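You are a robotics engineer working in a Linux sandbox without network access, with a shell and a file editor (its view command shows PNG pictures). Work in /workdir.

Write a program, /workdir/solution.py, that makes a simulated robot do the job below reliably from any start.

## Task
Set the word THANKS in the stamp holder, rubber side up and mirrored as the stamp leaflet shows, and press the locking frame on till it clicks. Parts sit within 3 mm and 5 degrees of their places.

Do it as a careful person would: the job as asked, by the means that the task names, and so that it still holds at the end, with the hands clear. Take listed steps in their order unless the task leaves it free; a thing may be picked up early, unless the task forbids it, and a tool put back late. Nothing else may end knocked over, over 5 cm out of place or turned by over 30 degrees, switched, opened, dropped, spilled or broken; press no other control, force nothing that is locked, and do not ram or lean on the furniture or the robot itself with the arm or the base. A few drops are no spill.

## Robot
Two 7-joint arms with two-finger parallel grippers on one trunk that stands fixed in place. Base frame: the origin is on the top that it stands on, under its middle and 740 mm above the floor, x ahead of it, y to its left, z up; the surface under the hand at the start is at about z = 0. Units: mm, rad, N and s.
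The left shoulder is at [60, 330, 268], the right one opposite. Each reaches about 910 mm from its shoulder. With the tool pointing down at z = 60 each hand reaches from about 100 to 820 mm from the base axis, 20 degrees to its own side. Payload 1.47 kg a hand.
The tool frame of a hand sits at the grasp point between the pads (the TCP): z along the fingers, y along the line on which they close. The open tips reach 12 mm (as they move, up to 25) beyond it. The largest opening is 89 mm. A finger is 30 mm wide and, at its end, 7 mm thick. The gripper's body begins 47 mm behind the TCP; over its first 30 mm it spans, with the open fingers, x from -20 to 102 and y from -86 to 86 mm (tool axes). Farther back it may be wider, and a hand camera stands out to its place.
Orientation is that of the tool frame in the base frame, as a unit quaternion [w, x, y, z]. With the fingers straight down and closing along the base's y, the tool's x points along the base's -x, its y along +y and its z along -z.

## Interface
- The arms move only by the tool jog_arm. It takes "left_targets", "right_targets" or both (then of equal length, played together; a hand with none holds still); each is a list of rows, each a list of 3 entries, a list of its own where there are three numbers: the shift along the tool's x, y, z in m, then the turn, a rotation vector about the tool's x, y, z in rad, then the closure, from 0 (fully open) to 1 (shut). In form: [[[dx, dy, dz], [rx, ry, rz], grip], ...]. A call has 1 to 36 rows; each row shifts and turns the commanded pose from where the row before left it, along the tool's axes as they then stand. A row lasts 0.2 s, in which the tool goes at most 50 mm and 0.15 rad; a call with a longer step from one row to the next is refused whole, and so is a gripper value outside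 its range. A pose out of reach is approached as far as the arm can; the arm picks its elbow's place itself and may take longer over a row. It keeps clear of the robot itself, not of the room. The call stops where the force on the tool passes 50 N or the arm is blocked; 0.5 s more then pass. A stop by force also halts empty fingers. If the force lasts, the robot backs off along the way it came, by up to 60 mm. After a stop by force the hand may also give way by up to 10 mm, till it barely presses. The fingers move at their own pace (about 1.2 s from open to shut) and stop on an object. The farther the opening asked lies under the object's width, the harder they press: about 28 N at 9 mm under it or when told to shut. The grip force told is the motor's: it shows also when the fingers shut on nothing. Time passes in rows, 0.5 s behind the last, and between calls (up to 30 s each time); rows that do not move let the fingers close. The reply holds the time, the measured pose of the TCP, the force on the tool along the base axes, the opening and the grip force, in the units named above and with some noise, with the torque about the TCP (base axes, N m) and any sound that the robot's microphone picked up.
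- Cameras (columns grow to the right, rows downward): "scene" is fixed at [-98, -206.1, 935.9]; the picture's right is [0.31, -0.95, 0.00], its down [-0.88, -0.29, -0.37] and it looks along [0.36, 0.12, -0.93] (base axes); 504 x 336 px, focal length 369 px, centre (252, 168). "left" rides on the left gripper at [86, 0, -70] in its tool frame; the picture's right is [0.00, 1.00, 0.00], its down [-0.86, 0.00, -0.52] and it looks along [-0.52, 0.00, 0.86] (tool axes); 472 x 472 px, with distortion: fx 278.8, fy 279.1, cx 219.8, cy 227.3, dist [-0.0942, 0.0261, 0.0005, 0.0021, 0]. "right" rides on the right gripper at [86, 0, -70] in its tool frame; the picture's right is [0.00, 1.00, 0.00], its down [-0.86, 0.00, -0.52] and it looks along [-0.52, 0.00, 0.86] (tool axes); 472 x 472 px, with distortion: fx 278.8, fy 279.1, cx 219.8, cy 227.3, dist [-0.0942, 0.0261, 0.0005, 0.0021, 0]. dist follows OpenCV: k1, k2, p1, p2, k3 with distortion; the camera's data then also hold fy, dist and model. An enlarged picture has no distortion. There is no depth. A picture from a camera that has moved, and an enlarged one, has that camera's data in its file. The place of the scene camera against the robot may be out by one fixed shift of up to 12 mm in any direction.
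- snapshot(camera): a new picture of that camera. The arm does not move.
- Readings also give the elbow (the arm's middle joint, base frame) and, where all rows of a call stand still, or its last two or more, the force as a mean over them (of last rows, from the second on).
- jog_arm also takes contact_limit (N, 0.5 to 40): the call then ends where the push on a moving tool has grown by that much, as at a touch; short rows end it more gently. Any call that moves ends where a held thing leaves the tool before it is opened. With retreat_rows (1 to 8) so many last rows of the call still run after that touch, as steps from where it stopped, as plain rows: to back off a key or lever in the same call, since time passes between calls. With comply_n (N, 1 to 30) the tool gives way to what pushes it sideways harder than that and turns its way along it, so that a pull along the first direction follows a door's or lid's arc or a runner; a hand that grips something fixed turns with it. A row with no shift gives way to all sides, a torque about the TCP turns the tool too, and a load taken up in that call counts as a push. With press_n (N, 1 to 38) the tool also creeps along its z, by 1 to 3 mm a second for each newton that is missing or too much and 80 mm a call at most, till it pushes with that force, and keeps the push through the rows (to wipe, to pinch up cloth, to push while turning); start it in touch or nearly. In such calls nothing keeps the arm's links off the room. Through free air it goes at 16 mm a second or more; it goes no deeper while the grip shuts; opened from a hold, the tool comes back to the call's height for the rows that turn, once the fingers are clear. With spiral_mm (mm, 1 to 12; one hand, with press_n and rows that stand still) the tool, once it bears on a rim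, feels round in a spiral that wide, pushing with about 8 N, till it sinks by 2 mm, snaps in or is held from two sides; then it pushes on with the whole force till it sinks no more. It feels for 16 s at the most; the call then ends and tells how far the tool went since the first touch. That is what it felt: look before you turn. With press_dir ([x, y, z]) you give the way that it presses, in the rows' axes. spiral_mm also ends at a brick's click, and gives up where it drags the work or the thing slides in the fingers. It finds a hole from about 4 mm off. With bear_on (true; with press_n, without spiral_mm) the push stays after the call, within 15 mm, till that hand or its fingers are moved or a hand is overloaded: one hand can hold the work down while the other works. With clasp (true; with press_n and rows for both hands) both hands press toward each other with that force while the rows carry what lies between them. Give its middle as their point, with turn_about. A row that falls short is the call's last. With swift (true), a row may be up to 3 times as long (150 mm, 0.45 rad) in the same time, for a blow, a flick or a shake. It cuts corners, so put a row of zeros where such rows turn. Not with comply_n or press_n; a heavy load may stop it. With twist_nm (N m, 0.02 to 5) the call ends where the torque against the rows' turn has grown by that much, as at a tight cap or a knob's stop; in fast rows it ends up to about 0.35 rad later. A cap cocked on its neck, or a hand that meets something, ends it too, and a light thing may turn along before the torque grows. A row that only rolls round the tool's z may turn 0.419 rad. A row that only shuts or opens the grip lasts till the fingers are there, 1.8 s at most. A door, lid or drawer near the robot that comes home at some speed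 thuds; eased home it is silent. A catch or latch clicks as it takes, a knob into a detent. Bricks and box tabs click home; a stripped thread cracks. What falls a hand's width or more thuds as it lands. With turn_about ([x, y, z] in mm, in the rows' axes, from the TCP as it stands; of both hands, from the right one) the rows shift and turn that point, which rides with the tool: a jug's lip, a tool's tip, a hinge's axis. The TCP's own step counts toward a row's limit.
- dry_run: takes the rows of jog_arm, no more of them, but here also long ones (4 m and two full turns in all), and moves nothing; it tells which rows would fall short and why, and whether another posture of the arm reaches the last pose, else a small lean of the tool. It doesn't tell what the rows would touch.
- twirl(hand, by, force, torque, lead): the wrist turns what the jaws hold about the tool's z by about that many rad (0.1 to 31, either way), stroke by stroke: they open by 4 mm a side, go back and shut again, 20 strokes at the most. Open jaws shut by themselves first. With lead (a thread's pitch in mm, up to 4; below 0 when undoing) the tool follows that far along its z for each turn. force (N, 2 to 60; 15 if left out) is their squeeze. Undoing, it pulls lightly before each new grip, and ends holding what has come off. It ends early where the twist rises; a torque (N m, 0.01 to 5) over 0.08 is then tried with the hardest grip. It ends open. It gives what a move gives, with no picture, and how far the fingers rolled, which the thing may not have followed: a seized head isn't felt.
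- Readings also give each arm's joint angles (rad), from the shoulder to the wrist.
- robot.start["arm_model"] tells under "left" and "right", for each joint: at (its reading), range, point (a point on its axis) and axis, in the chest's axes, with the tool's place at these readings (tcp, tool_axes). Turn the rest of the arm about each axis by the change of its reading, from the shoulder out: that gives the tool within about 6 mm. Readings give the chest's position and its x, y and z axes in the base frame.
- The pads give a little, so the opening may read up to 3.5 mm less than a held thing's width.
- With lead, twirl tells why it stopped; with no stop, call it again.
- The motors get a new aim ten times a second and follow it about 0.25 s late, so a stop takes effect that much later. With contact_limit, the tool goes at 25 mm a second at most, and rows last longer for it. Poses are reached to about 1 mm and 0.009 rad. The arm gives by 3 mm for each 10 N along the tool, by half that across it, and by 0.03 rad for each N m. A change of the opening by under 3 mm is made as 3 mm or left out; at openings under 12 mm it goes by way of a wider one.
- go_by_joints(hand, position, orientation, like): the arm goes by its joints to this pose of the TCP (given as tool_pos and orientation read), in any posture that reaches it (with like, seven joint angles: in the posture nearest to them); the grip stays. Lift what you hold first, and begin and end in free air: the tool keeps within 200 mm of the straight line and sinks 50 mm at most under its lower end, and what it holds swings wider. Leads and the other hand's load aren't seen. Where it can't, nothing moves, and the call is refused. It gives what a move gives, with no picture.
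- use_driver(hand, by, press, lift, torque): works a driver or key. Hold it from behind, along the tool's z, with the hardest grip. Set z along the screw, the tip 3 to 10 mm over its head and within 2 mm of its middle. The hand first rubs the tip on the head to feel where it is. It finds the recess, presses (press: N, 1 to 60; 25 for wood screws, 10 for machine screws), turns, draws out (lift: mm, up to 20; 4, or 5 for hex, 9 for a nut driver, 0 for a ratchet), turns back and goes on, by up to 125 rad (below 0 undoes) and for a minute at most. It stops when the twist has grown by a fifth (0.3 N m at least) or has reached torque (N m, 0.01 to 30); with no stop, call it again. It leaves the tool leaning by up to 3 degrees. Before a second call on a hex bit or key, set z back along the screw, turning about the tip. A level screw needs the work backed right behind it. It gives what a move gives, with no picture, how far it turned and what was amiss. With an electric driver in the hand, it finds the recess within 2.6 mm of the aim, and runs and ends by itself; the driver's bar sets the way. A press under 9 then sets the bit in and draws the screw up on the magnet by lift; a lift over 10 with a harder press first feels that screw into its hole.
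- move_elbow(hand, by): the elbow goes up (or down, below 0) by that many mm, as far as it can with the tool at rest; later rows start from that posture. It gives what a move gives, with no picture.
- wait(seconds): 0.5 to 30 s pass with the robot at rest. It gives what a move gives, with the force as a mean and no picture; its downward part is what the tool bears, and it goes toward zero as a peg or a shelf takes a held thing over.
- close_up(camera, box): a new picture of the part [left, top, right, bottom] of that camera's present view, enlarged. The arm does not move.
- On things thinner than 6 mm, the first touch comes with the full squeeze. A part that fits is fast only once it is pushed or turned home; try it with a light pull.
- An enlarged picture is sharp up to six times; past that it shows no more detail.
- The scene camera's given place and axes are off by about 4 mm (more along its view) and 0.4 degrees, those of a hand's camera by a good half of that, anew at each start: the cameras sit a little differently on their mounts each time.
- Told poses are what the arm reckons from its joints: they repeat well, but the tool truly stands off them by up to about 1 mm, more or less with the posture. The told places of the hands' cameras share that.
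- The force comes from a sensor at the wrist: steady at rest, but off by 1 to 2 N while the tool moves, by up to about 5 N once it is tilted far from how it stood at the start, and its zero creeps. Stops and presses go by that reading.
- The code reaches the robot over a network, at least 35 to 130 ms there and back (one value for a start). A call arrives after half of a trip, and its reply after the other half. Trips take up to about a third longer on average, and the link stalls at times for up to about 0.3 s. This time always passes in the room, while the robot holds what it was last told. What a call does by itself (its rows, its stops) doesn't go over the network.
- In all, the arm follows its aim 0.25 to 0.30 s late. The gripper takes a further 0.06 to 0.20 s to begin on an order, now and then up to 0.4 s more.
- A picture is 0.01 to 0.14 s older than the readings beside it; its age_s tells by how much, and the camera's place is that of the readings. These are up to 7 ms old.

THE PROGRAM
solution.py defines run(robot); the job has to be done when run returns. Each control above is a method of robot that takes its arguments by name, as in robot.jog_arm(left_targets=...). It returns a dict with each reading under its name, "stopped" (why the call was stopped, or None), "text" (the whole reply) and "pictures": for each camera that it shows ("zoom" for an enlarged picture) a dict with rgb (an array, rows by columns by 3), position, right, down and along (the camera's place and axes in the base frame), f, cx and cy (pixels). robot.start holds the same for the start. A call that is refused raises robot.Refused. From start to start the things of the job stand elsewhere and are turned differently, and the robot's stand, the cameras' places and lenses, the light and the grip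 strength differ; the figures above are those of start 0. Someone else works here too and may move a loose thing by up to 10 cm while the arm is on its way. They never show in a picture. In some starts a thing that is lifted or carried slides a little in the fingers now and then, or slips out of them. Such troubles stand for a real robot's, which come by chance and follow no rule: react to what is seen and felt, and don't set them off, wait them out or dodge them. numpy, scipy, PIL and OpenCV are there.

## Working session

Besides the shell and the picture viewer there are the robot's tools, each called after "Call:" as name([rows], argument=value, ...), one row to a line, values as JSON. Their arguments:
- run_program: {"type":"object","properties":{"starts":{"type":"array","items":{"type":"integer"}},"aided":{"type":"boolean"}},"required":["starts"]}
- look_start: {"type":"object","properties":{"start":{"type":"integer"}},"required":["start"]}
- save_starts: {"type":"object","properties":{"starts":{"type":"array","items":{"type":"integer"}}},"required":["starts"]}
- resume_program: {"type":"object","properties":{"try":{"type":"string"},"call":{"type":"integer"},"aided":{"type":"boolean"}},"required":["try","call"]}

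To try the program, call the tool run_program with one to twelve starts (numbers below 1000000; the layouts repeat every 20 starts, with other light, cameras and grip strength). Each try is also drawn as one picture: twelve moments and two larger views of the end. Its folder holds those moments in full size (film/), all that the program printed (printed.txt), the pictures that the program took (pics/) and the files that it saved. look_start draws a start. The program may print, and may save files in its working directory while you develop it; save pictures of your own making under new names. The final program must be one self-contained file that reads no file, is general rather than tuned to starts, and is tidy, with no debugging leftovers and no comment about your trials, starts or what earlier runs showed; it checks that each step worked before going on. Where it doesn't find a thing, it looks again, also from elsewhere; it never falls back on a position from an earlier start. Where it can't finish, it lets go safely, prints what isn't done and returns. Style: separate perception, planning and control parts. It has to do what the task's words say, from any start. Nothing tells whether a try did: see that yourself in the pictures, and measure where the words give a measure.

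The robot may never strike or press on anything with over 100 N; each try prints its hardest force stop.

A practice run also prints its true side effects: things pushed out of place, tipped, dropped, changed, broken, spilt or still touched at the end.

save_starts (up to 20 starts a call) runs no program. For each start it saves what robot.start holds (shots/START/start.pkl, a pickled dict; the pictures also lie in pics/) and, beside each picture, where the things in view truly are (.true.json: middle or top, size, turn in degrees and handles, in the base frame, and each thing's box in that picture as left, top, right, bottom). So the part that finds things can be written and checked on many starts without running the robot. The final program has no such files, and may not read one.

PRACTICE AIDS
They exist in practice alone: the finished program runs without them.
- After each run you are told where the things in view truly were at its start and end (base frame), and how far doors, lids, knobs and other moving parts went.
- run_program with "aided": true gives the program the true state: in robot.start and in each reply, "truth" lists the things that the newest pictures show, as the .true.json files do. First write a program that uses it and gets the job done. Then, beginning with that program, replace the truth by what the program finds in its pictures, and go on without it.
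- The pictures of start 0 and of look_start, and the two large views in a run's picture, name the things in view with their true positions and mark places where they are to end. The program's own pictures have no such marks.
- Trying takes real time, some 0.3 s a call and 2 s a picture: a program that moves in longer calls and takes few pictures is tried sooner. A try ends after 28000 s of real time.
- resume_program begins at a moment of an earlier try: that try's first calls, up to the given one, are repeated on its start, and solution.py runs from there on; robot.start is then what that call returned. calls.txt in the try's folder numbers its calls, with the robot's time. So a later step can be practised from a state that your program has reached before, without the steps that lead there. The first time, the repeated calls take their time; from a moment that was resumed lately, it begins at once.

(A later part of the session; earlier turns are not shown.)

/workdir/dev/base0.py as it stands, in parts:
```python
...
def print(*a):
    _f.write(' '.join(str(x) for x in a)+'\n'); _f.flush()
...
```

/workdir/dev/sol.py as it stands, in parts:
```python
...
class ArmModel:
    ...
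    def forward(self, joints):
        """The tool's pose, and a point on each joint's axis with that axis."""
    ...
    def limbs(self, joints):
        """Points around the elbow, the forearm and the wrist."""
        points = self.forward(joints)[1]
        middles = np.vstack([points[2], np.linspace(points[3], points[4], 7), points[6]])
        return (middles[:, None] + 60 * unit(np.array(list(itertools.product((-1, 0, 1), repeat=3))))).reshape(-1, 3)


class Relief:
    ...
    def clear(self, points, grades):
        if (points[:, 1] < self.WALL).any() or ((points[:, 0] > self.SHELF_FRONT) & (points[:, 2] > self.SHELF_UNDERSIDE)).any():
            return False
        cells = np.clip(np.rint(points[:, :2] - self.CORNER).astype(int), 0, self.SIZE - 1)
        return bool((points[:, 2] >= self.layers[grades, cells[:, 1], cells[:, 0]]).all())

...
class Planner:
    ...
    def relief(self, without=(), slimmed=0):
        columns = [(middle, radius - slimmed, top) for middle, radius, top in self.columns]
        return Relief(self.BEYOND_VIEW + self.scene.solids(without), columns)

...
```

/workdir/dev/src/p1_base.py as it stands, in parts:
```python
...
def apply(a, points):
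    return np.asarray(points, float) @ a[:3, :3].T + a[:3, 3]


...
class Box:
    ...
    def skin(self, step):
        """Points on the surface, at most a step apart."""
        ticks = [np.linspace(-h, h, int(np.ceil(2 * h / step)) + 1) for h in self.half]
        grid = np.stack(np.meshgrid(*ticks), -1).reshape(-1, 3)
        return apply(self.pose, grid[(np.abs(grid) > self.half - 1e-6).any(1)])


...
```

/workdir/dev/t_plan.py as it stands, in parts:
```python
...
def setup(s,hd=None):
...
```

```bash
cd /workdir; sed -n 300,640p dev/src/p7_job.py
```

```text
            fit = find_held(views, shape, tool, inverse(tool) @ fit.pose @ HALF_TURN, blockers)
        for view in views: snap(view, [(shape, fit.pose)], blockers)  # DEV
        dump('held', [pack(v) for v in views], 'F' if hand.holding is FRAME else hand.holding, tool, inverse(tool) @ expected, vars(self.scene), fit.pose)  # DEV
        note('held', apply(inverse(tool), fit.pose[:3, 3]) - apply(inverse(tool), expected[:3, 3]), turn_vector(inverse(tool) @ fit.pose @ inverse(expected) @ tool) / DEG, round(fit.support, 2), fit.count)  # DEV
        if fit.support < 0.55:
            hand.purpose = 'drop'
            raise Mishap('the held part does not lie in the fingers as it should')
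        hand.part_in_tool, hand.part_in_camera = inverse(tool) @ fit.pose, inverse(views[0].pose) @ fit.pose
        return views

    def let_go(self, hand):
        hand.arm.set_opening(hand.arm.opening + 10)
        hand.holding = None
        hand.arm.rise(self.HOVER)
        hand.arm.rest()

    def set_down(self, hand):
        """Put the held part down on a free place: a peg as its grasp was meant for, the frame where it came from."""
        name, arm = hand.holding, hand.arm
        self.bring_in(hand)
        if name is FRAME:
            places = self.planner.frame_places(hand.taken_from)
        else:
            grasp = Grasp(hand.side, inverse(hand.part_in_tool), arm.opening, arm.opening + 10)
            kinds = (False, True) if hand.purpose == 'lay' else (True, False)
            places = itertools.chain.from_iterable(self.planner.places(name, grasp, upright) for upright in kinds)
        for place in itertools.islice(places, 60):
            tool = hand.tool_for(place)
            if self.go(hand, shifted(tool, Z * 45), then=[tool]):
                break
            self.planner.rule_out(hand.side, tool, 12, 9)
        else:
            raise Mishap('no free place is in reach')
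        note('set down', hand.purpose, place[:3, 3])  # DEV
        if hand.purpose != 'drop':
            self.check_hold(hand)
        tool = hand.tool_for(place)
        arm.travel(shifted(tool, Z * 40))
        if not arm.move(shifted(tool, Z * 6), 5, contact_limit=5):
            arm.move(shifted(tool, -Z * 12), 2, contact_limit=4)
        self.let_go(hand)
        if name is FRAME:
            self.scene.frame = place
        else:
            self.scene.loose[name] = settled(place)
            self.planner.laid_at.append(place)

    # ---- Fitting parts together

    def look_at_holder(self, hand):
        """Measure the held part and the holder in the same pictures."""
        views = self.check_hold(hand)
        if hand.holding is not FRAME:
            views.append(hand.camera.look(apply(self.scene.holder, (0, 0, HOLDER_HEIGHT)), 100))
        if not self.refit_holder(views, self.scene.holder, hand.shape.solids(hand.part, 0.7)):
            raise Mishap('the holder is no longer where it was')

    def line_up(self, hand, goal, corners, tolerance):
        """Bring the held part to a pose as finely as the joints allow: they move in small jumps, so go on till it fits."""
        arm = hand.arm
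        for tries in range(14):
            miss = apply(inverse(goal) @ hand.part, corners) - corners
            lateral = np.abs(miss[:, :2]).max()
            if lateral < tolerance * (1 + 0.1 * tries) and np.abs(miss[:, 2]).max() < 0.9:
                break
            target = blend(arm.tool, hand.tool_for(goal), 0.65 if lateral < 1 else 1.0)
            start = lifted_to(shifted(arm.tool, Z * 1.5), target[2, 3])
            if stopped := arm.follow([start, *line(start, lifted_to(target, start[2, 3])), target]):
                raise Mishap(f'the part was stopped while it was lined up: {stopped}')
            arm.rest()
        note('lined up', tries, miss.mean(0), lateral)  # DEV

    def sink_in(self, hand, seat_now, depth, corners, tolerance):
        """Lower the held part into a seat that it has to enter a depth above; False if it keeps landing on the rim."""
        arm = hand.arm

        def over_rim(height):
            return shifted(seat_now(), Z * (depth + height))

        def height():
            return apply(inverse(seat_now()), hand.part[:3, 3])[2]

        if arm.move(hand.tool_for(over_rim(4)), 5, contact_limit=4):
            arm.rise(6)
        for dither in self.DITHER:
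            self.look_at_holder(hand)
            self.line_up(hand, over_rim(2) @ pose(at=(*dither, 0)), corners, tolerance)
            arm.move(shifted(arm.tool, -Z * (height() + 2)), 2, contact_limit=3.5)
            note('PLUNGE', dither, apply(inverse(seat_now()), hand.part[:3, 3]))  # DEV
            if 3 < height() < depth - 3:
                arm.move(shifted(arm.tool, -Z * (height() + 2)), 2, contact_limit=8)
                note('PUSH', apply(inverse(seat_now()), hand.part[:3, 3]))  # DEV
            if height() < 5:
                return True
            arm.rise(depth + 4 - height())
        return False

    # ---- The steps

    def fetch(self, letter):
        """Pick a letter's peg up; where it is hemmed in, pick a neighbour up instead, to move it aside."""
        loose = self.scene.loose
        if letter not in loose:
            raise Mishap(f'the {letter} was not found')
        if self.take_peg(letter, due=True):
            return
        dump('nograsp', vars(self.scene), letter, dict(self.planner.ruled_out))  # DEV
        self.planner.ruled_out.clear()
        for distance, other in sorted((gap(at, loose[letter])[0], other) for other, at in loose.items()):
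            if distance < 170 and other not in {letter, *self.moved_aside} and self.take_peg(other, due=False):
                self.moved_aside.add(other)
                return
        raise Mishap(f'no grasp was found for the {letter}')

    def take_peg(self, letter, due):
        """Pick a peg up after a close look; False if there is no grasp for it."""
        scene = self.scene
        for _ in range(4):
            peg = scene.loose[letter]
            purpose, grasp = next(((purpose, grasp) for purpose, grasps in self.planner.peg_grasps(letter, due)
                                   if (grasp := self.hover(grasps, peg))), (None, None))
            if grasp is None:
                return False
            view = self.hands[grasp.hand].camera.look(middle_of(peg), 40)
            dump('peg', pack(view), letter, middle_of(peg), vars(scene))  # DEV
            fit = find_peg(view, letter, middle_of(peg), scene, peg)
            if fit is None:
                raise Mishap(f'the {letter} is no longer where it was')
            seen = fit.pose
            if letter in SAME_UPSIDE_DOWN or not stands(seen):
                seen = min((seen, seen @ HALF_TURN), key=lambda at: gap(at, peg)[1])
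            scene.loose[letter] = seen
            note('hover', letter, purpose, grasp.hand, 'tip', apply(grasp.tool, (0, 0, 25)), 'tool z', (seen @ grasp.tool)[:3, 2], seen[:3, 3], gap(seen, peg), round(fit.support, 2)); snap(view, [(PEG, seen)])  # DEV
            if is_near(seen, peg, 6, 12) and np.isfinite(self.planner.hand_cost(
                    grasp.hand, seen @ grasp.tool, grasp.opening, self.planner.relief([letter]))):
                self.take(letter, grasp, seen, purpose)
                return True
        raise Mishap(f'the {letter} could not be pinned down')

    def insert_peg(self, hand):
        """Lower the held peg into its pocket, let go of it and see that it sits."""
        letter, scene = hand.holding, self.scene

        def seat_now():
            return self.planner.seated_pose(letter, inverse(hand.part_in_tool))

        if not self.go(hand, hand.tool_for(shifted(seat_now(), Z * 44)), then=[hand.tool_for(seat_now())]):
            hand.purpose = 'stand'
            return
        self.look_at_holder(hand)
        room = self.planner.room_in_row(letter, inverse(hand.part_in_tool))
        note('room', room, self.planner.foot_seen(inverse(hand.part_in_tool)))  # DEV
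        if room < 0.8:
            hand.purpose = 'stand'
            return
        hand.arm.travel(hand.tool_for(shifted(seat_now(), Z * 40)))
        if not self.sink_in(hand, seat_now, POCKET_DEPTH, PEG_CORNERS[:8:2], 0.17):
            hand.purpose = 'stand'
            return
        self.let_go(hand)
        scene.seated.add(letter)
        self.check_seats([letter])

    def check_seats(self, letters):
        """See from where the hand is that pegs sit in their pockets."""
        scene, camera = self.scene, self.worker.camera
        views = [camera.look(apply(scene.holder, (0, 0, HOLDER_HEIGHT)), 100)]
        views += [camera.look(middle_of(scene.holder @ seat(letter)), 35) for letter in letters]
        if not self.refit_holder(views, scene.holder):
            self.word_checked = False
        astray = {letter for letter, view in zip(letters, views[1:]) if not is_seated(view, letter, scene)}
        if astray:
            dump('seat', pack(views[0]), pack(views[1]), vars(scene), letters[0])  # DEV
            scene.seated -= astray
            raise Mishap(f'not properly in the holder: {", ".join(sorted(astray))}')

    def check_word(self):
        """Look along the whole row before the frame goes on."""
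        hand, scene = self.worker, self.scene
        self.bring_in(hand)
        hand.arm.set_opening(WIDEST)
        top = apply(scene.holder, (0, 0, HOLDER_HEIGHT))
        if not self.go(hand, hand.camera.tool_facing(top, scene.holder[:3, :3] @ tool_axes(np.pi), 200)):
            raise Mishap('there is no way to look at the word')
        hand.arm.rest()
        self.check_seats(WORD)
        self.word_checked = True

    def take_frame(self):
        scene, hand = self.scene, self.worker
        for _ in range(3):
            frame = scene.frame
            grasp = None if frame is None else self.hover(self.planner.grasps_for_frame(frame), frame)
            if grasp is None:
                self.planner.ruled_out.clear()
                raise Mishap('no grasp was found for the frame')
            if not self.refit_frame([hand.camera.look(frame[:3, 3], 110)], frame, 0.75):
                raise Mishap('the frame is no longer where it was')
            if is_near(scene.frame, frame, 5, 5):
                return self.take(FRAME, grasp, scene.frame, 'insert')
        raise Mishap('the frame could not be pinned down')

    def lay_frame_on(self, hand):
        """Lower the held frame around the pegs and let go of it."""
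        scene, depth = self.scene, PEG_BODY_TOP - POCKET_DEPTH + 1.5

        def seat_now():
            at = scene.holder @ FRAME_SEAT
            return at if hand.part_in_tool[0, 0] < 0 else at @ HALF_TURN

        hand.purpose = 'lay'
        if not self.go(hand, hand.tool_for(shifted(seat_now(), Z * (depth + 20))), then=[hand.tool_for(seat_now())]):
            return
        self.check_hold(hand)
        hand.arm.travel(hand.tool_for(shifted(seat_now(), Z * (depth + 18))))
        if self.sink_in(hand, seat_now, depth, FRAME_CORNERS, 0.3):
            scene.frame = hand.part
            self.let_go(hand)

    def press_frame(self):
        """Press on both long sides of the frame with the fingertips till it clicks."""
        scene, hand = self.scene, self.worker
        arm, clicks = hand.arm, self.link.clicks

        def pressing():
            return scene.holder @ FRAME_SEAT @ pose(tool_axes(np.pi), (0, 0, FRAME_HEIGHT + finger_reach(PRESS_OPENING)))

        def look():
            arm.rest()
            views = [hand.camera.look(apply(scene.holder, (x, 0, HOLDER_HEIGHT)), 55) for x in (-45, 45)]
            dump('frameon', [pack(view) for view in views], vars(scene))  # DEV
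            if not (self.refit_holder(views, scene.holder)
                    and self.refit_frame(views, scene.holder @ FRAME_SEAT, 0.65) and scene.frame_height() < 6):
                raise Mishap('the frame does not lie around the pegs')
            note('frame height', scene.frame_height())  # DEV

        arm.set_opening(WIDEST)
        above = shifted(pressing(), Z * 70)
        if is_near(arm.tool, above, 70, 30):
            arm.travel(above)
        elif not self.go(hand, above, then=[pressing()]):
            raise Mishap('the frame is out of reach')
        look()
        arm.set_opening(PRESS_OPENING)
        arm.travel(shifted(pressing(), Z * 28))
        arm.move(shifted(pressing(), -Z * 3), 3, contact_limit=4)
        note('TOUCH frame', apply(inverse(pressing()), arm.tool[:3, 3]))  # DEV
        if gap(arm.tool, pressing())[0] > 7:
            raise Mishap('the fingers did not come down on the frame')
        for force in (24, 28, 33, 38):
            arm.jog(arm.rows([arm.tool] * 8), press_n=force)
            note('PRESS', force, apply(inverse(pressing()), arm.tool[:3, 3]), self.link.clicks)  # DEV
            if self.link.clicks > clicks:
                self.locked = True
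                break
        arm.rise(70)
        arm.set_opening(WIDEST)
        look()
        if not self.locked:
            raise Mishap('the frame did not click')

    # ---- The whole

    def advance(self):
        """Take the next step toward the finished stamp."""
        scene = self.scene
        hand = next((hand for hand in self.hands.values() if hand.holding is not None), None)
        letter = next((letter for letter in WORD if letter not in scene.seated), None)
        if hand and hand.purpose != 'insert':
            self.set_down(hand)
        elif hand:
            (self.lay_frame_on if hand.holding is FRAME else self.insert_peg)(hand)
        elif letter:
            self.fetch(letter)
        elif not self.word_checked:
            self.check_word()
        elif scene.frame_height() > 6:
            self.take_frame()
        else:
            self.press_frame()

    def lift_hands(self):
        for hand in self.hands.values():
            hand.feel()
            if hand.arm.tool[2, 3] < CARRY_HEIGHTS[0]:
                hand.arm.rise(CARRY_HEIGHTS[0] - hand.arm.tool[2, 3])

    def take_stock(self):
        """Get clear of the things, and see where they are now."""
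        self.lift_hands()
        if self.worker.holding is FRAME:
            self.set_down(self.worker)
        self.survey()

    def work(self):
        self.back_off()
        steps, unsure = collections.Counter(), True
        while not self.locked and steps[len(self.scene.seated)] < self.STEPS_PER_PART:
            steps[len(self.scene.seated)] += 1
            try:
                if unsure:
                    self.take_stock()
                    unsure = False
                self.advance()
            except Mishap as mishap:
                note('MISHAP', mishap)  # DEV
                print(str(mishap)[:150])  # DEV
                steps[len(self.scene.seated)] += 2
                unsure = True

    def clear_away(self):
        """Put down what is still held, and take the hands away from the stamp."""
        self.lift_hands()
        for hand in self.hands.values():
            if hand.holding is not None:
                hand.purpose = 'drop'
                self.set_down(hand)
            self.park(hand)

    def report(self):
        if unset := [letter for letter in WORD if letter not in self.scene.seated]:
            print(f'Not done: these letters are not set: {", ".join(unset)}.')
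        print('The word is set and the frame has clicked on.' if self.locked else 'Not done: the frame has not clicked on.')


def run(robot):
    job = Job(robot)
    for part in (job.work, job.clear_away):
        try:
            part()
        except Mishap as mishap:
            print(f'Stopped: {mishap}.')
    job.report()
```

Call:
run_program(starts=[21,33,38,39,24,25,26,30], aided=true)

```text
start 21: the program ran to its end; ended at 440 s after 389 calls; force stops 0; side effects: none; picture: runs/027_start21/film.png
truly, at the start (base frame, mm): pink letter peg middle [248.0, 56.0, 28.0], turned 174.0 degrees; yellow letter peg middle [399.0, -41.0, 28.0], turned -9.0 degrees; green letter peg middle [223.0, 162.0, 28.0], turned 153.0 degrees; blue letter peg middle [218.0, 213.0, 28.0], turned -35.0 degrees; orange letter peg middle [343.0, 296.0, 28.0], turned 84.0 degrees; purple letter peg middle [321.0, -78.0, 28.0], turned -85.0 degrees; locking frame middle [395.0, 100.0, 18.0], turned -88.0 degrees; stamp leaflet middle [564.0, -8.0, 133.0], turned -91.0 degrees; stamp holder middle [309.0, 100.0, 21.0], turned -90.0 degrees; stamp project board middle [327.0, 100.0, 14.0], turned -90.0 degrees; purple scrapbook album middle [617.0, 675.0, 48.0], turned -95.0 degrees; grey scrapbook album middle [617.0, 675.0, 16.0], turned -87.0 degrees
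truly, at the end (base frame, mm): pink letter peg middle [309.0, 43.0, 38.0], turned -90.0 degrees; yellow letter peg middle [309.0, 66.0, 38.0], turned 90.0 degrees; green letter peg middle [309.0, 89.0, 38.0], turned -91.0 degrees; blue letter peg middle [309.0, 112.0, 38.0], turned 89.0 degrees; orange letter peg middle [310.0, 135.0, 38.0], turned -90.0 degrees; purple letter peg middle [310.0, 159.0, 38.0], turned -90.0 degrees; locking frame middle [309.0, 101.0, 30.0], turned -91.0 degrees; red twine spool middle [677.0, -430.0, 40.0], turned 90.0 degrees
The word is set and the frame has clicked on.

start 33: the program ran to its end; ended at 519 s after 468 calls; force stops 0; side effects: none; picture: runs/027_start33/film.png
truly, at the start (base frame, mm): pink letter peg middle [248.0, 244.0, 28.0], turned 177.0 degrees; yellow letter peg middle [437.0, -126.0, 28.0], turned 102.0 degrees; green letter peg middle [165.0, -38.0, 10.0], turned 57.0 degrees; blue letter peg middle [250.0, 70.0, 28.0], turned 84.0 degrees; orange letter peg middle [252.0, -31.0, 28.0], turned 164.0 degrees; purple letter peg middle [184.0, 168.0, 10.0], turned -56.0 degrees; locking frame middle [395.0, 50.0, 18.0], turned -88.0 degrees; stamp holder middle [309.0, 50.0, 21.0], turned -90.0 degrees; stamp leaflet middle [585.0, 72.0, 133.0], turned -96.0 degrees; stamp project board middle [327.0, 50.0, 14.0], turned -90.0 degrees; purple scrapbook album middle [617.0, 625.0, 48.0], turned -95.0 degrees
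truly, at the end (base frame, mm): pink letter peg middle [310.0, -6.0, 38.0], turned -90.0 degrees; yellow letter peg middle [310.0, 17.0, 38.0], turned 90.0 degrees; green letter peg middle [310.0, 40.0, 38.0], turned -90.0 degrees; blue letter peg middle [310.0, 63.0, 38.0], turned 90.0 degrees; orange letter peg middle [310.0, 87.0, 38.0], turned -90.0 degrees; purple letter peg middle [310.0, 110.0, 38.0], turned 90.0 degrees; locking frame middle [310.0, 52.0, 30.0], turned -90.0 degrees; red twine spool middle [677.0, -480.0, 40.0], turned 90.0 degrees
The word is set and the frame has clicked on.

start 38: the program ran to its end; ended at 48 s after 68 calls; force stops 0; side effects: none; picture: runs/027_start38/film.png
truly, at the start (base frame, mm): pink letter peg middle [219.0, -33.0, 28.0], turned 49.0 degrees; yellow letter peg middle [385.0, -164.0, 28.0], turned 90.0 degrees; green letter peg middle [169.0, 106.0, 10.0], turned 67.0 degrees; blue letter peg middle [246.0, 187.0, 28.0], turned -69.0 degrees; orange letter peg middle [268.0, -128.0, 28.0], turned 46.0 degrees; purple letter peg middle [335.0, -117.0, 28.0], turned -160.0 degrees; locking frame middle [401.0, 12.0, 18.0], turned -71.0 degrees; stamp leaflet middle [588.0, 42.0, 133.0], turned -84.0 degrees; stamp holder middle [309.0, 0.0, 21.0], turned -90.0 degrees; stamp project board middle [327.0, 0.0, 14.0], turned -90.0 degrees
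truly, at the end (base frame, mm): pink letter peg middle [219.0, -33.0, 28.0], turned 49.0 degrees; yellow letter peg middle [385.0, -164.0, 28.0], turned 90.0 degrees; green letter peg middle [169.0, 106.0, 10.0], turned 67.0 degrees; blue letter peg middle [246.0, 187.0, 28.0], turned -69.0 degrees; orange letter peg middle [268.0, -128.0, 28.0], turned 46.0 degrees; purple letter peg middle [335.0, -117.0, 28.0], turned -160.0 degrees; locking frame middle [401.0, 12.0, 18.0], turned -71.0 degrees; stamp holder middle [309.0, 0.0, 21.0], turned -90.0 degrees; stamp project board middle [327.0, 0.0, 14.0], turned -90.0 degrees; stamp leaflet middle [588.0, 42.0, 133.0], turned -84.0 degrees
the board, the leaflet or the holder was not found
the board, the leaflet or the holder was not found
the board, the leaflet or the holder was not found
the board, the leaflet or the holder was not found
the board, the leaflet or the holder was not found
the board, the leaflet or the holder was not found
the board, the leaflet or the holder was not found
the board, the leaflet or the holder was not found
the board, the leaflet or the holder was not found
the board, the leaflet or the holder was not found
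Stopped: the right arm found no way to its parking place.
Not done: these letters are not set: T, H, A, N, K, S.
Not done: the frame has not clicked on.

start 39: the program ran to its end; ended at 542 s after 490 calls; force stops 0; side effects: none; picture: runs/027_start39/film.png
truly, at the start (base frame, mm): pink letter peg middle [262.0, 147.0, 28.0], turned 83.0 degrees; yellow letter peg middle [416.0, -192.0, 28.0], turned -97.0 degrees; green letter peg middle [322.0, -139.0, 28.0], turned -87.0 degrees; blue letter peg middle [299.0, 131.0, 28.0], turned -3.0 degrees; orange letter peg middle [232.0, 75.0, 28.0], turned -164.0 degrees; purple letter peg middle [256.0, -164.0, 28.0], turned -161.0 degrees; locking frame middle [395.0, 0.0, 18.0], turned -88.0 degrees; stamp leaflet middle [584.0, 32.0, 133.0], turned -85.0 degrees; stamp holder middle [309.0, 0.0, 21.0], turned -90.0 degrees; stamp project board middle [327.0, 0.0, 14.0], turned -90.0 degrees
truly, at the end (base frame, mm): pink letter peg middle [310.0, -57.0, 38.0], turned -90.0 degrees; yellow letter peg middle [310.0, -33.0, 38.0], turned -90.0 degrees; green letter peg middle [310.0, -10.0, 38.0], turned -90.0 degrees; blue letter peg middle [310.0, 13.0, 38.0], turned 90.0 degrees; orange letter peg middle [310.0, 36.0, 38.0], turned -90.0 degrees; purple letter peg middle [310.0, 59.0, 38.0], turned -90.0 degrees; locking frame middle [310.0, 1.0, 30.0], turned -90.0 degrees; red twine spool middle [677.0, -530.0, 40.0], turned 90.0 degrees
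the fingers shut to 0.0 mm
The word is set and the frame has clicked on.

start 24: the program ran to its end; ended at 47 s after 69 calls; force stops 0; side effects: none; picture: runs/027_start24/film.png
truly, at the start (base frame, mm): pink letter peg middle [257.0, 75.0, 28.0], turned 113.0 degrees; yellow letter peg middle [359.0, -265.0, 18.0], turned -168.0 degrees; green letter peg middle [220.0, -169.0, 28.0], turned -167.0 degrees; blue letter peg middle [318.0, 176.0, 28.0], turned -64.0 degrees; orange letter peg middle [302.0, 118.0, 28.0], turned 9.0 degrees; purple letter peg middle [322.0, -127.0, 28.0], turned 78.0 degrees; locking frame middle [410.0, -66.0, 18.0], turned 85.0 degrees; stamp leaflet middle [586.0, -75.0, 133.0], turned -81.0 degrees; stamp holder middle [309.0, 0.0, 21.0], turned -90.0 degrees; stamp project board middle [327.0, 0.0, 14.0], turned -90.0 degrees
truly, at the end (base frame, mm): pink letter peg middle [257.0, 75.0, 28.0], turned 113.0 degrees; yellow letter peg middle [359.0, -265.0, 18.0], turned -168.0 degrees; green letter peg middle [220.0, -169.0, 28.0], turned -167.0 degrees; blue letter peg middle [318.0, 176.0, 28.0], turned -64.0 degrees; orange letter peg middle [302.0, 118.0, 28.0], turned 9.0 degrees; purple letter peg middle [322.0, -127.0, 28.0], turned 78.0 degrees; locking frame middle [410.0, -66.0, 18.0], turned 85.0 degrees; stamp holder middle [309.0, 0.0, 21.0], turned -90.0 degrees; stamp project board middle [327.0, 0.0, 14.0], turned -90.0 degrees; stamp leaflet middle [586.0, -75.0, 133.0], turned -81.0 degrees
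the board, the leaflet or the holder was not found
the board, the leaflet or the holder was not found
the board, the leaflet or the holder was not found
the board, the leaflet or the holder was not found
the board, the leaflet or the holder was not found
the board, the leaflet or the holder was not found
the board, the leaflet or the holder was not found
the board, the leaflet or the holder was not found
the board, the leaflet or the holder was not found
the board, the leaflet or the holder was not found
Stopped: the right arm found no way to its parking place.
Not done: these letters are not set: T, H, A, N, K, S.
Not done: the frame has not clicked on.

start 25: the program ran to its end; ended at 428 s after 401 calls; force stops 0; side effects: none; picture: runs/027_start25/film.png
truly, at the start (base frame, mm): pink letter peg middle [255.0, -87.0, 28.0], turned 171.0 degrees; yellow letter peg middle [396.0, -191.0, 28.0], turned -16.0 degrees; green letter peg middle [223.0, 64.0, 28.0], turned -82.0 degrees; blue letter peg middle [221.0, -35.0, 28.0], turned 32.0 degrees; orange letter peg middle [344.0, 73.0, 28.0], turned 2.0 degrees; purple letter peg middle [266.0, -163.0, 28.0], turned 55.0 degrees; locking frame middle [395.0, -50.0, 18.0], turned -88.0 degrees; stamp leaflet middle [580.0, -12.0, 133.0], turned -86.0 degrees; stamp holder middle [309.0, -50.0, 21.0], turned -90.0 degrees; stamp project board middle [327.0, -50.0, 14.0], turned -90.0 degrees
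truly, at the end (base frame, mm): pink letter peg middle [310.0, -106.0, 38.0], turned -90.0 degrees; yellow letter peg middle [310.0, -84.0, 38.0], turned 90.0 degrees; green letter peg middle [309.0, -60.0, 38.0], turned -90.0 degrees; blue letter peg middle [309.0, -37.0, 38.0], turned 90.0 degrees; orange letter peg middle [309.0, -14.0, 38.0], turned -90.0 degrees; purple letter peg middle [309.0, 9.0, 38.0], turned 90.0 degrees; locking frame middle [309.0, -49.0, 30.0], turned -90.0 degrees; red twine spool middle [677.0, -580.0, 40.0], turned 90.0 degrees
The word is set and the frame has clicked on.

start 26: the program ran to its end; ended at 47 s after 69 calls; force stops 0; side effects: none; picture: runs/027_start26/film.png
truly, at the start (base frame, mm): pink letter peg middle [221.0, -118.0, 28.0], turned -93.0 degrees; yellow letter peg middle [370.0, -144.0, 28.0], turned 161.0 degrees; green letter peg middle [292.0, -156.0, 28.0], turned 135.0 degrees; blue letter peg middle [233.0, -12.0, 28.0], turned 19.0 degrees; orange letter peg middle [251.0, 191.0, 28.0], turned -32.0 degrees; purple letter peg middle [244.0, 58.0, 28.0], turned 138.0 degrees; locking frame middle [395.0, 0.0, 18.0], turned -88.0 degrees; stamp holder middle [309.0, 0.0, 21.0], turned -90.0 degrees; stamp leaflet middle [590.0, 9.0, 133.0], turned -88.0 degrees; stamp project board middle [327.0, 0.0, 14.0], turned -90.0 degrees
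truly, at the end (base frame, mm): pink letter peg middle [221.0, -118.0, 28.0], turned -93.0 degrees; yellow letter peg middle [370.0, -144.0, 28.0], turned 161.0 degrees; green letter peg middle [292.0, -156.0, 28.0], turned 135.0 degrees; blue letter peg middle [233.0, -12.0, 28.0], turned 19.0 degrees; orange letter peg middle [251.0, 191.0, 28.0], turned -32.0 degrees; purple letter peg middle [244.0, 58.0, 28.0], turned 138.0 degrees; locking frame middle [395.0, 0.0, 18.0], turned -88.0 degrees; stamp holder middle [309.0, 0.0, 21.0], turned -90.0 degrees; stamp project board middle [327.0, 0.0, 14.0], turned -90.0 degrees; stamp leaflet middle [590.0, 9.0, 133.0], turned -88.0 degrees
the board, the leaflet or the holder was not found
the board, the leaflet or the holder was not found
the board, the leaflet or the holder was not found
the board, the leaflet or the holder was not found
the board, the leaflet or the holder was not found
the board, the leaflet or the holder was not found
the board, the leaflet or the holder was not found
the board, the leaflet or the holder was not found
the board, the leaflet or the holder was not found
the board, the leaflet or the holder was not found
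Stopped: the right arm found no way to its parking place.
Not done: these letters are not set: T, H, A, N, K, S.
Not done: the frame has not clicked on.

start 30: the program ran to its end; ended at 49 s after 69 calls; force stops 0; side effects: none; picture: runs/027_start30/film.png
truly, at the start (base frame, mm): pink letter peg middle [235.0, -5.0, 28.0], turned 140.0 degrees; yellow letter peg middle [393.0, -285.0, 18.0], turned 79.0 degrees; green letter peg middle [258.0, -245.0, 28.0], turned 95.0 degrees; blue letter peg middle [235.0, 134.0, 28.0], turned -38.0 degrees; orange letter peg middle [237.0, 80.0, 28.0], turned -68.0 degrees; purple letter peg middle [251.0, -117.0, 28.0], turned 18.0 degrees; locking frame middle [395.0, -50.0, 18.0], turned -88.0 degrees; stamp leaflet middle [579.0, -112.0, 133.0], turned -86.0 degrees; stamp holder middle [309.0, -50.0, 21.0], turned -90.0 degrees; stamp project board middle [327.0, -50.0, 14.0], turned -90.0 degrees; red twine spool middle [677.0, -580.0, 40.0], turned 90.0 degrees
truly, at the end (base frame, mm): pink letter peg middle [235.0, -5.0, 28.0], turned 140.0 degrees; yellow letter peg middle [393.0, -285.0, 18.0], turned 79.0 degrees; green letter peg middle [258.0, -245.0, 28.0], turned 95.0 degrees; blue letter peg middle [235.0, 134.0, 28.0], turned -38.0 degrees; orange letter peg middle [237.0, 80.0, 28.0], turned -68.0 degrees; purple letter peg middle [251.0, -117.0, 28.0], turned 18.0 degrees; locking frame middle [395.0, -50.0, 18.0], turned -88.0 degrees; stamp holder middle [309.0, -50.0, 21.0], turned -90.0 degrees; stamp project board middle [327.0, -50.0, 14.0], turned -90.0 degrees; stamp leaflet middle [579.0, -112.0, 133.0], turned -86.0 degrees
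the board, the leaflet or the holder was not found
the board, the leaflet or the holder was not found
the board, the leaflet or the holder was not found
the board, the leaflet or the holder was not found
the board, the leaflet or the holder was not found
the board, the leaflet or the holder was not found
the board, the leaflet or the holder was not found
the board, the leaflet or the holder was not found
the board, the leaflet or the holder was not found
the board, the leaflet or the holder was not found
Stopped: the right arm found no way to its parking place.
Not done: these letters are not set: T, H, A, N, K, S.
Not done: the frame has not clicked on.
```

```bash
cd /workdir; for s in 38 24; do echo == $s; cut -c1-260 runs/027_start$s/log.txt | head -30; done; head -30 runs/027_start38/calls.txt | cut -c1-200
```

```text
== 38
  jog r 4 {} [ 290.1 -213.8  289.8] q [ 1.24 -0.94 -0.5   2.49 -0.4   1.53 -2.2 ] F [0.5, 0.0, 0.5] op 88.80 None 
  jog l 5 {} [289.8 215.2 289.9] q [ 1.18 -0.92 -0.47  2.49 -0.37  1.51 -2.24] F [0.1, 0.1, -0.1] op 88.80 None 
  swing l [-110.9  660.   330.2] q [-1.96 -0.37 -0.07  2.11 -0.02  1.4  -2.03] [ 0.09 -0.   -0.07  0.   -0.02  0.    0.02] None 
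  jog r 1 {} [ 290.2 -213.8  289.8] q [ 1.24 -0.93 -0.51  2.48 -0.4   1.53 -2.2 ] F [0.1, -0.2, 0.2] op 88.80 None 
no route right [260.08 -57.25 388.74] [ 1.24 -0.93 -0.51  2.48 -0.4   1.53 -2.2 ]
no route right [271.08  79.82 316.58] [ 1.24 -0.93 -0.51  2.48 -0.4   1.53 -2.2 ]
no route right [343.49 210.7  218.05] [ 1.24 -0.93 -0.51  2.48 -0.4   1.53 -2.2 ]
MISHAP the board, the leaflet or the holder was not found
  jog r 1 {} [ 290.2 -213.8  289.8] q [ 1.24 -0.93 -0.51  2.48 -0.4   1.53 -2.2 ] F [0.2, -0.2, 0.2] op 88.80 None 
no route right [260.08 -57.25 388.74] [ 1.24 -0.93 -0.51  2.48 -0.4   1.53 -2.2 ]
no route right [271.08  79.82 316.58] [ 1.24 -0.93 -0.51  2.48 -0.4   1.53 -2.2 ]
no route right [343.49 210.7  218.05] [ 1.24 -0.93 -0.51  2.48 -0.4   1.53 -2.2 ]
MISHAP the board, the leaflet or the holder was not found
  jog r 1 {} [ 290.2 -213.8  289.8] q [ 1.24 -0.93 -0.51  2.48 -0.4   1.53 -2.2 ] F [0.2, -0.1, 0.2] op 88.80 None 
no route right [260.08 -57.25 388.74] [ 1.24 -0.93 -0.51  2.48 -0.4   1.53 -2.2 ]
no route right [271.08  79.82 316.58] [ 1.24 -0.93 -0.51  2.48 -0.4   1.53 -2.2 ]
no route right [343.49 210.7  218.05] [ 1.24 -0.93 -0.51  2.48 -0.4   1.53 -2.2 ]
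MISHAP the board, the leaflet or the holder was not found
  jog r 1 {} [ 290.2 -213.8  289.8] q [ 1.24 -0.93 -0.51  2.48 -0.4   1.53 -2.2 ] F [0.3, -0.1, 0.2] op 88.80 None 
no route right [260.08 -57.25 388.74] [ 1.24 -0.93 -0.51  2.48 -0.4   1.53 -2.2 ]
no route right [271.08  79.82 316.58] [ 1.24 -0.93 -0.51  2.48 -0.4   1.53 -2.2 ]
no route right [343.49 210.7  218.05] [ 1.24 -0.93 -0.51  2.48 -0.4   1.53 -2.2 ]
MISHAP the board, the leaflet or the holder was not found
  jog r 1 {} [ 290.2 -213.8  289.8] q [ 1.24 -0.93 -0.51  2.48 -0.4   1.53 -2.2 ] F [0.3, -0.4, 0.3] op 88.80 None 
no route right [260.08 -57.25 388.74] [ 1.24 -0.93 -0.51  2.48 -0.4   1.53 -2.2 ]
no route right [271.08  79.82 316.58] [ 1.24 -0.93 -0.51  2.48 -0.4   1.53 -2.2 ]
no route right [343.49 210.7  218.05] [ 1.24 -0.93 -0.51  2.48 -0.4   1.53 -2.2 ]
MISHAP the board, the leaflet or the holder was not found
  jog r 1 {} [ 290.2 -213.8  289.8] q [ 1.24 -0.93 -0.51  2.48 -0.4   1.53 -2.2 ] F [0.2, -0.2, 0.1] op 88.80 None 
no route right [260.08 -57.25 388.74] [ 1.24 -0.93 -0.51  2.48 -0.4   1.53 -2.2 ]
== 24
  jog r 4 {} [ 289.3 -174.4  301.8] q [ 1.31 -0.83 -0.48  2.42 -0.35  1.5  -2.15] F [0.0, -0.2, 0.3] op 88.80 None 
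  jog l 3 {} [289.8 122.6 334.5] q [ 1.07 -0.6  -0.24  2.25 -0.14  1.47 -2.26] F [0.0, 0.2, 0.3] op 88.80 None 
  swing l [249.7 260.3 329.6] q [ 0.38 -0.96 -0.02  2.47 -0.01  1.63 -2.24] [ 0.03 -0.   -0.02  0.   -0.01  0.    0.02] None 
  swing l [-110.3  659.9  330.4] q [-1.96 -0.36 -0.08  2.11 -0.02  1.4  -2.02] [ 0.09  0.   -0.08 -0.   -0.02  0.    0.03] None 
  jog r 1 {} [ 289.9 -174.4  301.9] q [ 1.31 -0.82 -0.48  2.41 -0.35  1.5  -2.15] F [0.1, 0.1, 0.5] op 88.80 None 
no route right [260.69 -57.28 388.75] [ 1.31 -0.82 -0.48  2.41 -0.35  1.5  -2.15]
no route right [271.69  79.8  316.57] [ 1.31 -0.82 -0.48  2.41 -0.35  1.5  -2.15]
no route right [344.09 210.73 218.  ] [ 1.31 -0.82 -0.48  2.41 -0.35  1.5  -2.15]
MISHAP the board, the leaflet or the holder was not found
  jog r 1 {} [ 289.8 -174.4  301.9] q [ 1.31 -0.82 -0.48  2.41 -0.35  1.5  -2.15] F [0.1, -0.1, 0.5] op 88.80 None 
no route right [260.69 -57.28 388.75] [ 1.31 -0.82 -0.48  2.41 -0.35  1.5  -2.15]
no route right [271.69  79.8  316.57] [ 1.31 -0.82 -0.48  2.41 -0.35  1.5  -2.15]
no route right [344.09 210.73 218.  ] [ 1.31 -0.82 -0.48  2.41 -0.35  1.5  -2.15]
MISHAP the board, the leaflet or the holder was not found
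  jog r 1 {} [ 289.9 -174.4  301.9] q [ 1.31 -0.82 -0.48  2.41 -0.35  1.5  -2.15] F [0.1, -0.2, 0.3] op 88.80 None 
no route right [260.69 -57.28 388.75] [ 1.31 -0.82 -0.48  2.41 -0.35  1.5  -2.15]
no route right [271.69  79.8  316.57] [ 1.31 -0.82 -0.48  2.41 -0.35  1.5  -2.15]
no route right [344.09 210.73 218.  ] [ 1.31 -0.82 -0.48  2.41 -0.35  1.5  -2.15]
MISHAP the board, the leaflet or the holder was not found
  jog r 1 {} [ 289.8 -174.4  301.9] q [ 1.31 -0.82 -0.48  2.41 -0.35  1.5  -2.15] F [0.3, 0.0, 0.5] op 88.80 None 
no route right [260.69 -57.28 388.75] [ 1.31 -0.82 -0.48  2.41 -0.35  1.5  -2.15]
no route right [271.69  79.8  316.57] [ 1.31 -0.82 -0.48  2.41 -0.35  1.5  -2.15]
no route right [344.09 210.73 218.  ] [ 1.31 -0.82 -0.48  2.41 -0.35  1.5  -2.15]
MISHAP the board, the leaflet or the holder was not found
  jog r 1 {} [ 289.9 -174.4  301.9] q [ 1.31 -0.82 -0.48  2.41 -0.35  1.5  -2.15] F [0.2, -0.1, 0.5] op 88.80 None 
no route right [260.69 -57.28 388.75] [ 1.31 -0.82 -0.48  2.41 -0.35  1.5  -2.15]
no route right [271.69  79.8  316.57] [ 1.31 -0.82 -0.48  2.41 -0.35  1.5  -2.15]
no route right [344.09 210.73 218.  ] [ 1.31 -0.82 -0.48  2.41 -0.35  1.5  -2.15]
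MISHAP the board, the leaflet or the holder was not found
  jog r 1 {} [ 289.9 -174.4  301.9] q [ 1.31 -0.82 -0.48  2.41 -0.35  1.5  -2.15] F [0.2, 0.0, 0.5] op 88.80 None 
1 1.4 s jog_arm
2 3.1 s jog_arm
3 4.1 s wait
4 5.2 s wait
5 5.3 s dry_run
6 9.8 s go_by_joints
7 9.8 s dry_run
8 10.7 s jog_arm
9 10.8 s dry_run
10 11.1 s dry_run
11 11.3 s dry_run
12 12.4 s wait
13 13.5 s wait
14 14.3 s jog_arm
15 14.4 s dry_run
16 14.6 s dry_run
17 14.8 s dry_run
18 16.6 s wait
19 17.6 s wait
20 18.5 s jog_arm
21 18.6 s dry_run
22 18.8 s dry_run
23 19.3 s dry_run
24 20.7 s wait
25 21.8 s wait
26 22.6 s jog_arm
27 22.7 s dry_run
28 23.0 s dry_run
29 23.3 s dry_run
30 24.5 s wait
```

```bash
cd /workdir/dev; cat t14.py; cat t_plan.py | head -50; ls ../runs/027_start38 | head -20
```

```text
from t_plan import *
seen=set()
for r in sys.argv[1:]:
  sc,P,st=setup(int(r.split('start')[-1])%20)
  for f in sorted(glob.glob('/workdir/runs/'+r+'/route*.pkl'))[:6]:
    v,side,tool,joints,goal,op,load=pickle.load(open(f,'rb')); vars(sc).update(v)
    k=(side,*np.round(goal[:3,3]/20),*np.round(joints,1))
    if k in seen: continue
    seen.add(k); t0=time.time()
    r_=next(P.routes(side,tool,joints,goal,op,load),None)
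    print(r,side,tool[:3,3],goal[:3,3],r_ and [a[:3,3].round() for a,_ in r_],'%.2f'%(time.time()-t0))
import sys,time,json; sys.path.insert(0,'/workdir/dev')
from data import *; from sol import *
np.set_printoptions(precision=1,suppress=True,linewidth=200)
def truth(s):
    T={}
    for f in glob.glob(f'/workdir/shots/{s}/pics/*.true.json'):
        d=json.load(open(f)); d=d if isinstance(d,list) else d.get('things',d)
        for t in d: T[t['name']]=t
    return T
def toolof(st,h):
    q=st[h+'_orientation']; return pose(Rotation.from_quat([*q[1:],q[0]]).as_matrix(),st[h+'_tool_pos'])
def setup(s,hd=None):
    st=pickle.load(open(f'/workdir/shots/{s}/start.pkl','rb')); T=truth(s); sc=Scene()
    sc.board=true_level(T['stamp project board']); sc.leaflet=true_level(T['stamp leaflet'])@pose(at=(0,-96.5,0)); sc.holder=true_level(T['stamp holder']); sc.frame=true_level(T['locking frame'])
    for L,n in NAMES.items():
        t=T.get(n+' letter peg')
        if t is None: continue
        if not t['tilt']: sc.loose[L]=true_level(t)
        else:
            rest=ON_SIDE if t['tilt']==90 else ON_SHOULDER
            top=np.radians(t['yaw'])+(np.pi if hd else 0)
            sc.loose[L]=resting(turn(Z*(top-heading(rest[:,2])))@rest,np.array(t['centre']),0)
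    chest=pose(np.transpose(st['chest axes']),st['chest position'])
    M={h:ArmModel(st['arm_model'][h],chest,inverse(toolof(st,h))@View(st['pictures'][h]).told) for h in ('right','left')}
    return sc,Planner(sc,M),st
def show(g,peg):
    w=peg@g.tool; l,a=lean_and_azimuth(w[:3,:3]); tip=apply(g.tool,(0,0,25))
    return '%s az%.0f tilt%.0f tip%s w%.0f/%.0f'%(g.hand[0],a/DEG,np.degrees(np.arcsin(w[2,0])),tip.round().astype(int),g.width,g.opening)
if __name__=='__main__':
  for s in map(int,sys.argv[2:]):
    sc,P,st=setup(s,int(sys.argv[1])); print('start',s)
    for L in WORD:
        if L not in sc.loose: sc.seated.add(L); continue
        o=[]; t0=time.time()
        for k in range(4):
            peg=sc.loose[L]; g=stands(peg) and next(P.grasps_for_pocket(L,peg),None)
            if g: o.append('IN '+show(g,peg)); break
            for hand,up in itertools.product(("right","left"),(True,False)):
                g=next(P.grasps_for_moving(hand,L,peg,up),None)
                if g: break
            if not g: o.append('FAIL'); break
            d=next(P.places(L,g,up)); o.append(('UP ' if up else 'LAY ')+show(g,peg)+' -> %s '%d[:3,3].round()+show(g,d).split(' tip')[0]); sc.loose[L]=settled(d); P.laid_at.append(d)
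        del sc.loose[L]; sc.seated.add(L)
        if len(o)>1 or 'FAIL' in o or 'tilt0' not in o[0].replace('-0','0') or s==0: print('  ',L,' | '.join(o),'%.1fs'%(time.time()-t0))
    g=next(P.grasps_for_frame(sc.frame),None)
    if g is None or abs(g.tool[0,3])>1: print('   frame',g and show(g,sc.frame))
calls.txt
film
film.png
log.txt
pics
printed.txt
route000.pkl
route001.pkl
route002.pkl
route003.pkl
route004.pkl
route005.pkl
route006.pkl
route007.pkl
route008.pkl
route009.pkl
route010.pkl
route011.pkl
route012.pkl
route013.pkl
```

```bash
cd /workdir/dev; cat > t17.py <<'E'
from t_plan import *
for r in sys.argv[1:]:
  sc,P,st=setup(int(r.split('start')[-1])%20)
  f=sorted(glob.glob('/workdir/runs/'+r+'/route*.pkl'))[0]
  v,side,tool,joints,goal,op,load=pickle.load(open(f,'rb')); vars(sc).update(v)
  m=P.models[side]; rel=P.relief(slimmed=12)
  print(r,'elbow',m.forward(joints)[1][[2,3]].round(),'limbs y min',m.limbs(joints)[:,1].min(), 'start elbow',st['right_elbow'])
  print(rel.clear(m.limbs(joints),0), rel.clear(apply(tool,m.skin(89)[0]),-1))
E
timeout 100 python t17.py 027_start38 027_start24 027_start26 027_start30
python - <<'E'
import pickle,glob
for s in range(20):
    st=pickle.load(open(f'/workdir/shots/{s}/start.pkl','rb')); print(s,st['right_elbow'],st['left_elbow'],st['right_tool_pos'],st['left_tool_pos'])
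E
```

```text
027_start38 elbow [[ -17. -553.  442.]
 [  16. -535.  479.]] limbs y min -612.723188068583 start elbow [36.0, -421.9, 550.2]
False True
027_start24 elbow [[   5. -538.  467.]
 [  36. -513.  501.]] limbs y min -597.5056321793171 start elbow [31.0, -422.1, 549.9]
False True
027_start26 elbow [[ -17. -553.  442.]
 [  15. -535.  479.]] limbs y min -612.7938608935679 start elbow [62.9, -480.9, 524.9]
False True
027_start30 elbow [[-107. -532.  398.]
 [ -74. -534.  439.]] limbs y min -593.8687364227605 start elbow [46.9, -508.2, 506.1]
False True
0 [38.2, -516.0, 499.9] [44.9, 362.9, 563.0] [378.7, -266.1, 311.4] [378.8, 98.7, 329.0]
1 [130.1, -281.0, 553.1] [29.0, 308.0, 563.1] [462.3, -13.4, 297.7] [408.6, 493.7, 259.9]
2 [58.9, -488.9, 520.1] [92.0, 313.9, 564.1] [397.8, -236.3, 328.2] [474.8, 133.9, 263.9]
3 [67.9, -478.0, 526.0] [40.8, 380.1, 560.9] [407.6, -218.9, 272.7] [374.3, 114.5, 346.1]
4 [31.0, -422.1, 549.9] [31.0, 370.9, 561.9] [361.1, -152.4, 331.6] [419.8, 193.6, 303.7]
5 [64.9, -483.2, 523.0] [37.0, 362.1, 563.2] [404.3, -224.8, 279.8] [377.6, 103.8, 320.5]
6 [62.9, -480.9, 524.9] [87.0, 371.9, 561.1] [402.7, -227.9, 324.7] [442.3, 137.3, 285.0]
7 [43.9, -402.0, 555.9] [31.0, 498.9, 510.9] [370.3, -127.1, 332.7] [382.0, 261.3, 307.4]
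8 [64.0, -477.8, 526.1] [45.1, 396.9, 557.9] [403.8, -226.2, 331.2] [372.0, 122.3, 330.2]
9 [16.9, -364.0, 561.1] [68.8, 529.1, 489.0] [314.9, -59.9, 347.6] [381.6, 261.1, 343.7]
10 [46.9, -508.2, 506.1] [80.0, 336.0, 565.0] [387.3, -253.0, 293.7] [446.5, 121.9, 269.0]
11 [76.1, -302.9, 563.8] [-21.9, 193.8, 520.1] [316.3, 50.0, 296.9] [324.6, 424.4, 361.4]
12 [46.9, -384.1, 560.0] [31.9, 424.1, 548.9] [375.1, -111.9, 294.6] [359.4, 155.9, 355.7]
13 [109.0, -303.0, 559.9] [62.0, 532.1, 486.0] [482.5, -96.5, 299.7] [383.4, 258.5, 301.3]
14 [50.1, -351.9, 565.0] [10.0, 400.0, 553.1] [381.7, -86.3, 359.7] [400.7, 230.9, 281.4]
15 [24.0, -443.0, 541.0] [21.1, 446.9, 539.1] [351.2, -172.8, 333.9] [348.2, 179.4, 343.5]
16 [60.0, -484.1, 523.0] [27.8, 372.8, 560.9] [399.5, -232.7, 327.3] [415.5, 203.8, 261.7]
17 [40.1, -406.9, 555.1] [77.3, 443.0, 543.0] [367.4, -134.8, 336.5] [486.7, 321.3, 276.6]
18 [36.0, -421.9, 550.2] [34.9, 420.1, 551.1] [363.0, -147.4, 317.1] [361.4, 150.0, 349.7]
19 [39.9, -370.9, 562.0] [3.1, 430.9, 541.8] [376.6, -107.5, 314.6] [346.6, 182.5, 341.6]
```

```bash
cd /workdir/dev; python - <<'E'
from PIL import Image
import glob
ims=[Image.open(f'/workdir/shots/{s}/pics/000_scene.png') if glob.glob(f'/workdir/shots/{s}/pics/000_scene.png') else None for s in (10,5)]
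fs=sorted(glob.glob('/workdir/runs/027_start30/film/*'))
print(fs)
W=Image.new('RGB',(1200,800))
for i,im in enumerate(ims): W.paste(im,(i*600,0))
W.paste(Image.open(fs[-1]).resize((600,450)),(0,345)); W.paste(Image.open(fs[-2]).resize((600,450)),(600,345))
W.save('a.png')
E
grep -rn "blocked\|stopped" ../runs/02[0-4]*/log.txt | grep -v "None" | grep -i "block" | head -5 | cut -c1-300
```

```text
['/workdir/runs/027_start30/film/00_0s.png', '/workdir/runs/027_start30/film/01_6s.png', '/workdir/runs/027_start30/film/02_12s.png', '/workdir/runs/027_start30/film/03_12s.png', '/workdir/runs/027_start30/film/04_17s.png', '/workdir/runs/027_start30/film/05_23s.png', '/workdir/runs/027_start30/film/06_29s.png', '/workdir/runs/027_start30/film/07_34s.png', '/workdir/runs/027_start30/film/08_39s.png', '/workdir/runs/027_start30/film/09_39s.png', '/workdir/runs/027_start30/film/10_45s.png', '/workdir/runs/027_start30/film/11_49s.png']
../runs/021_start14/log.txt:81:  jog r 3 {} [260.2 166.2 250.6] q [ 0.83  0.19  0.09  1.88  0.77  1.2  -1.81] F [1.5, -2.9, -1.1] op 34.00 stopped in row 3 (right hand): the arm was blocked (hand on the other arm); the commanded pose is now the measured one head pan, tilt: [-0.075, 1.208] / stops so
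../runs/021_start14/log.txt:82:MISHAP the right arm was stopped on its way: stopped in row 3 (right hand): the arm was blocked (hand on the other arm); the commanded pose is now the measured one
```

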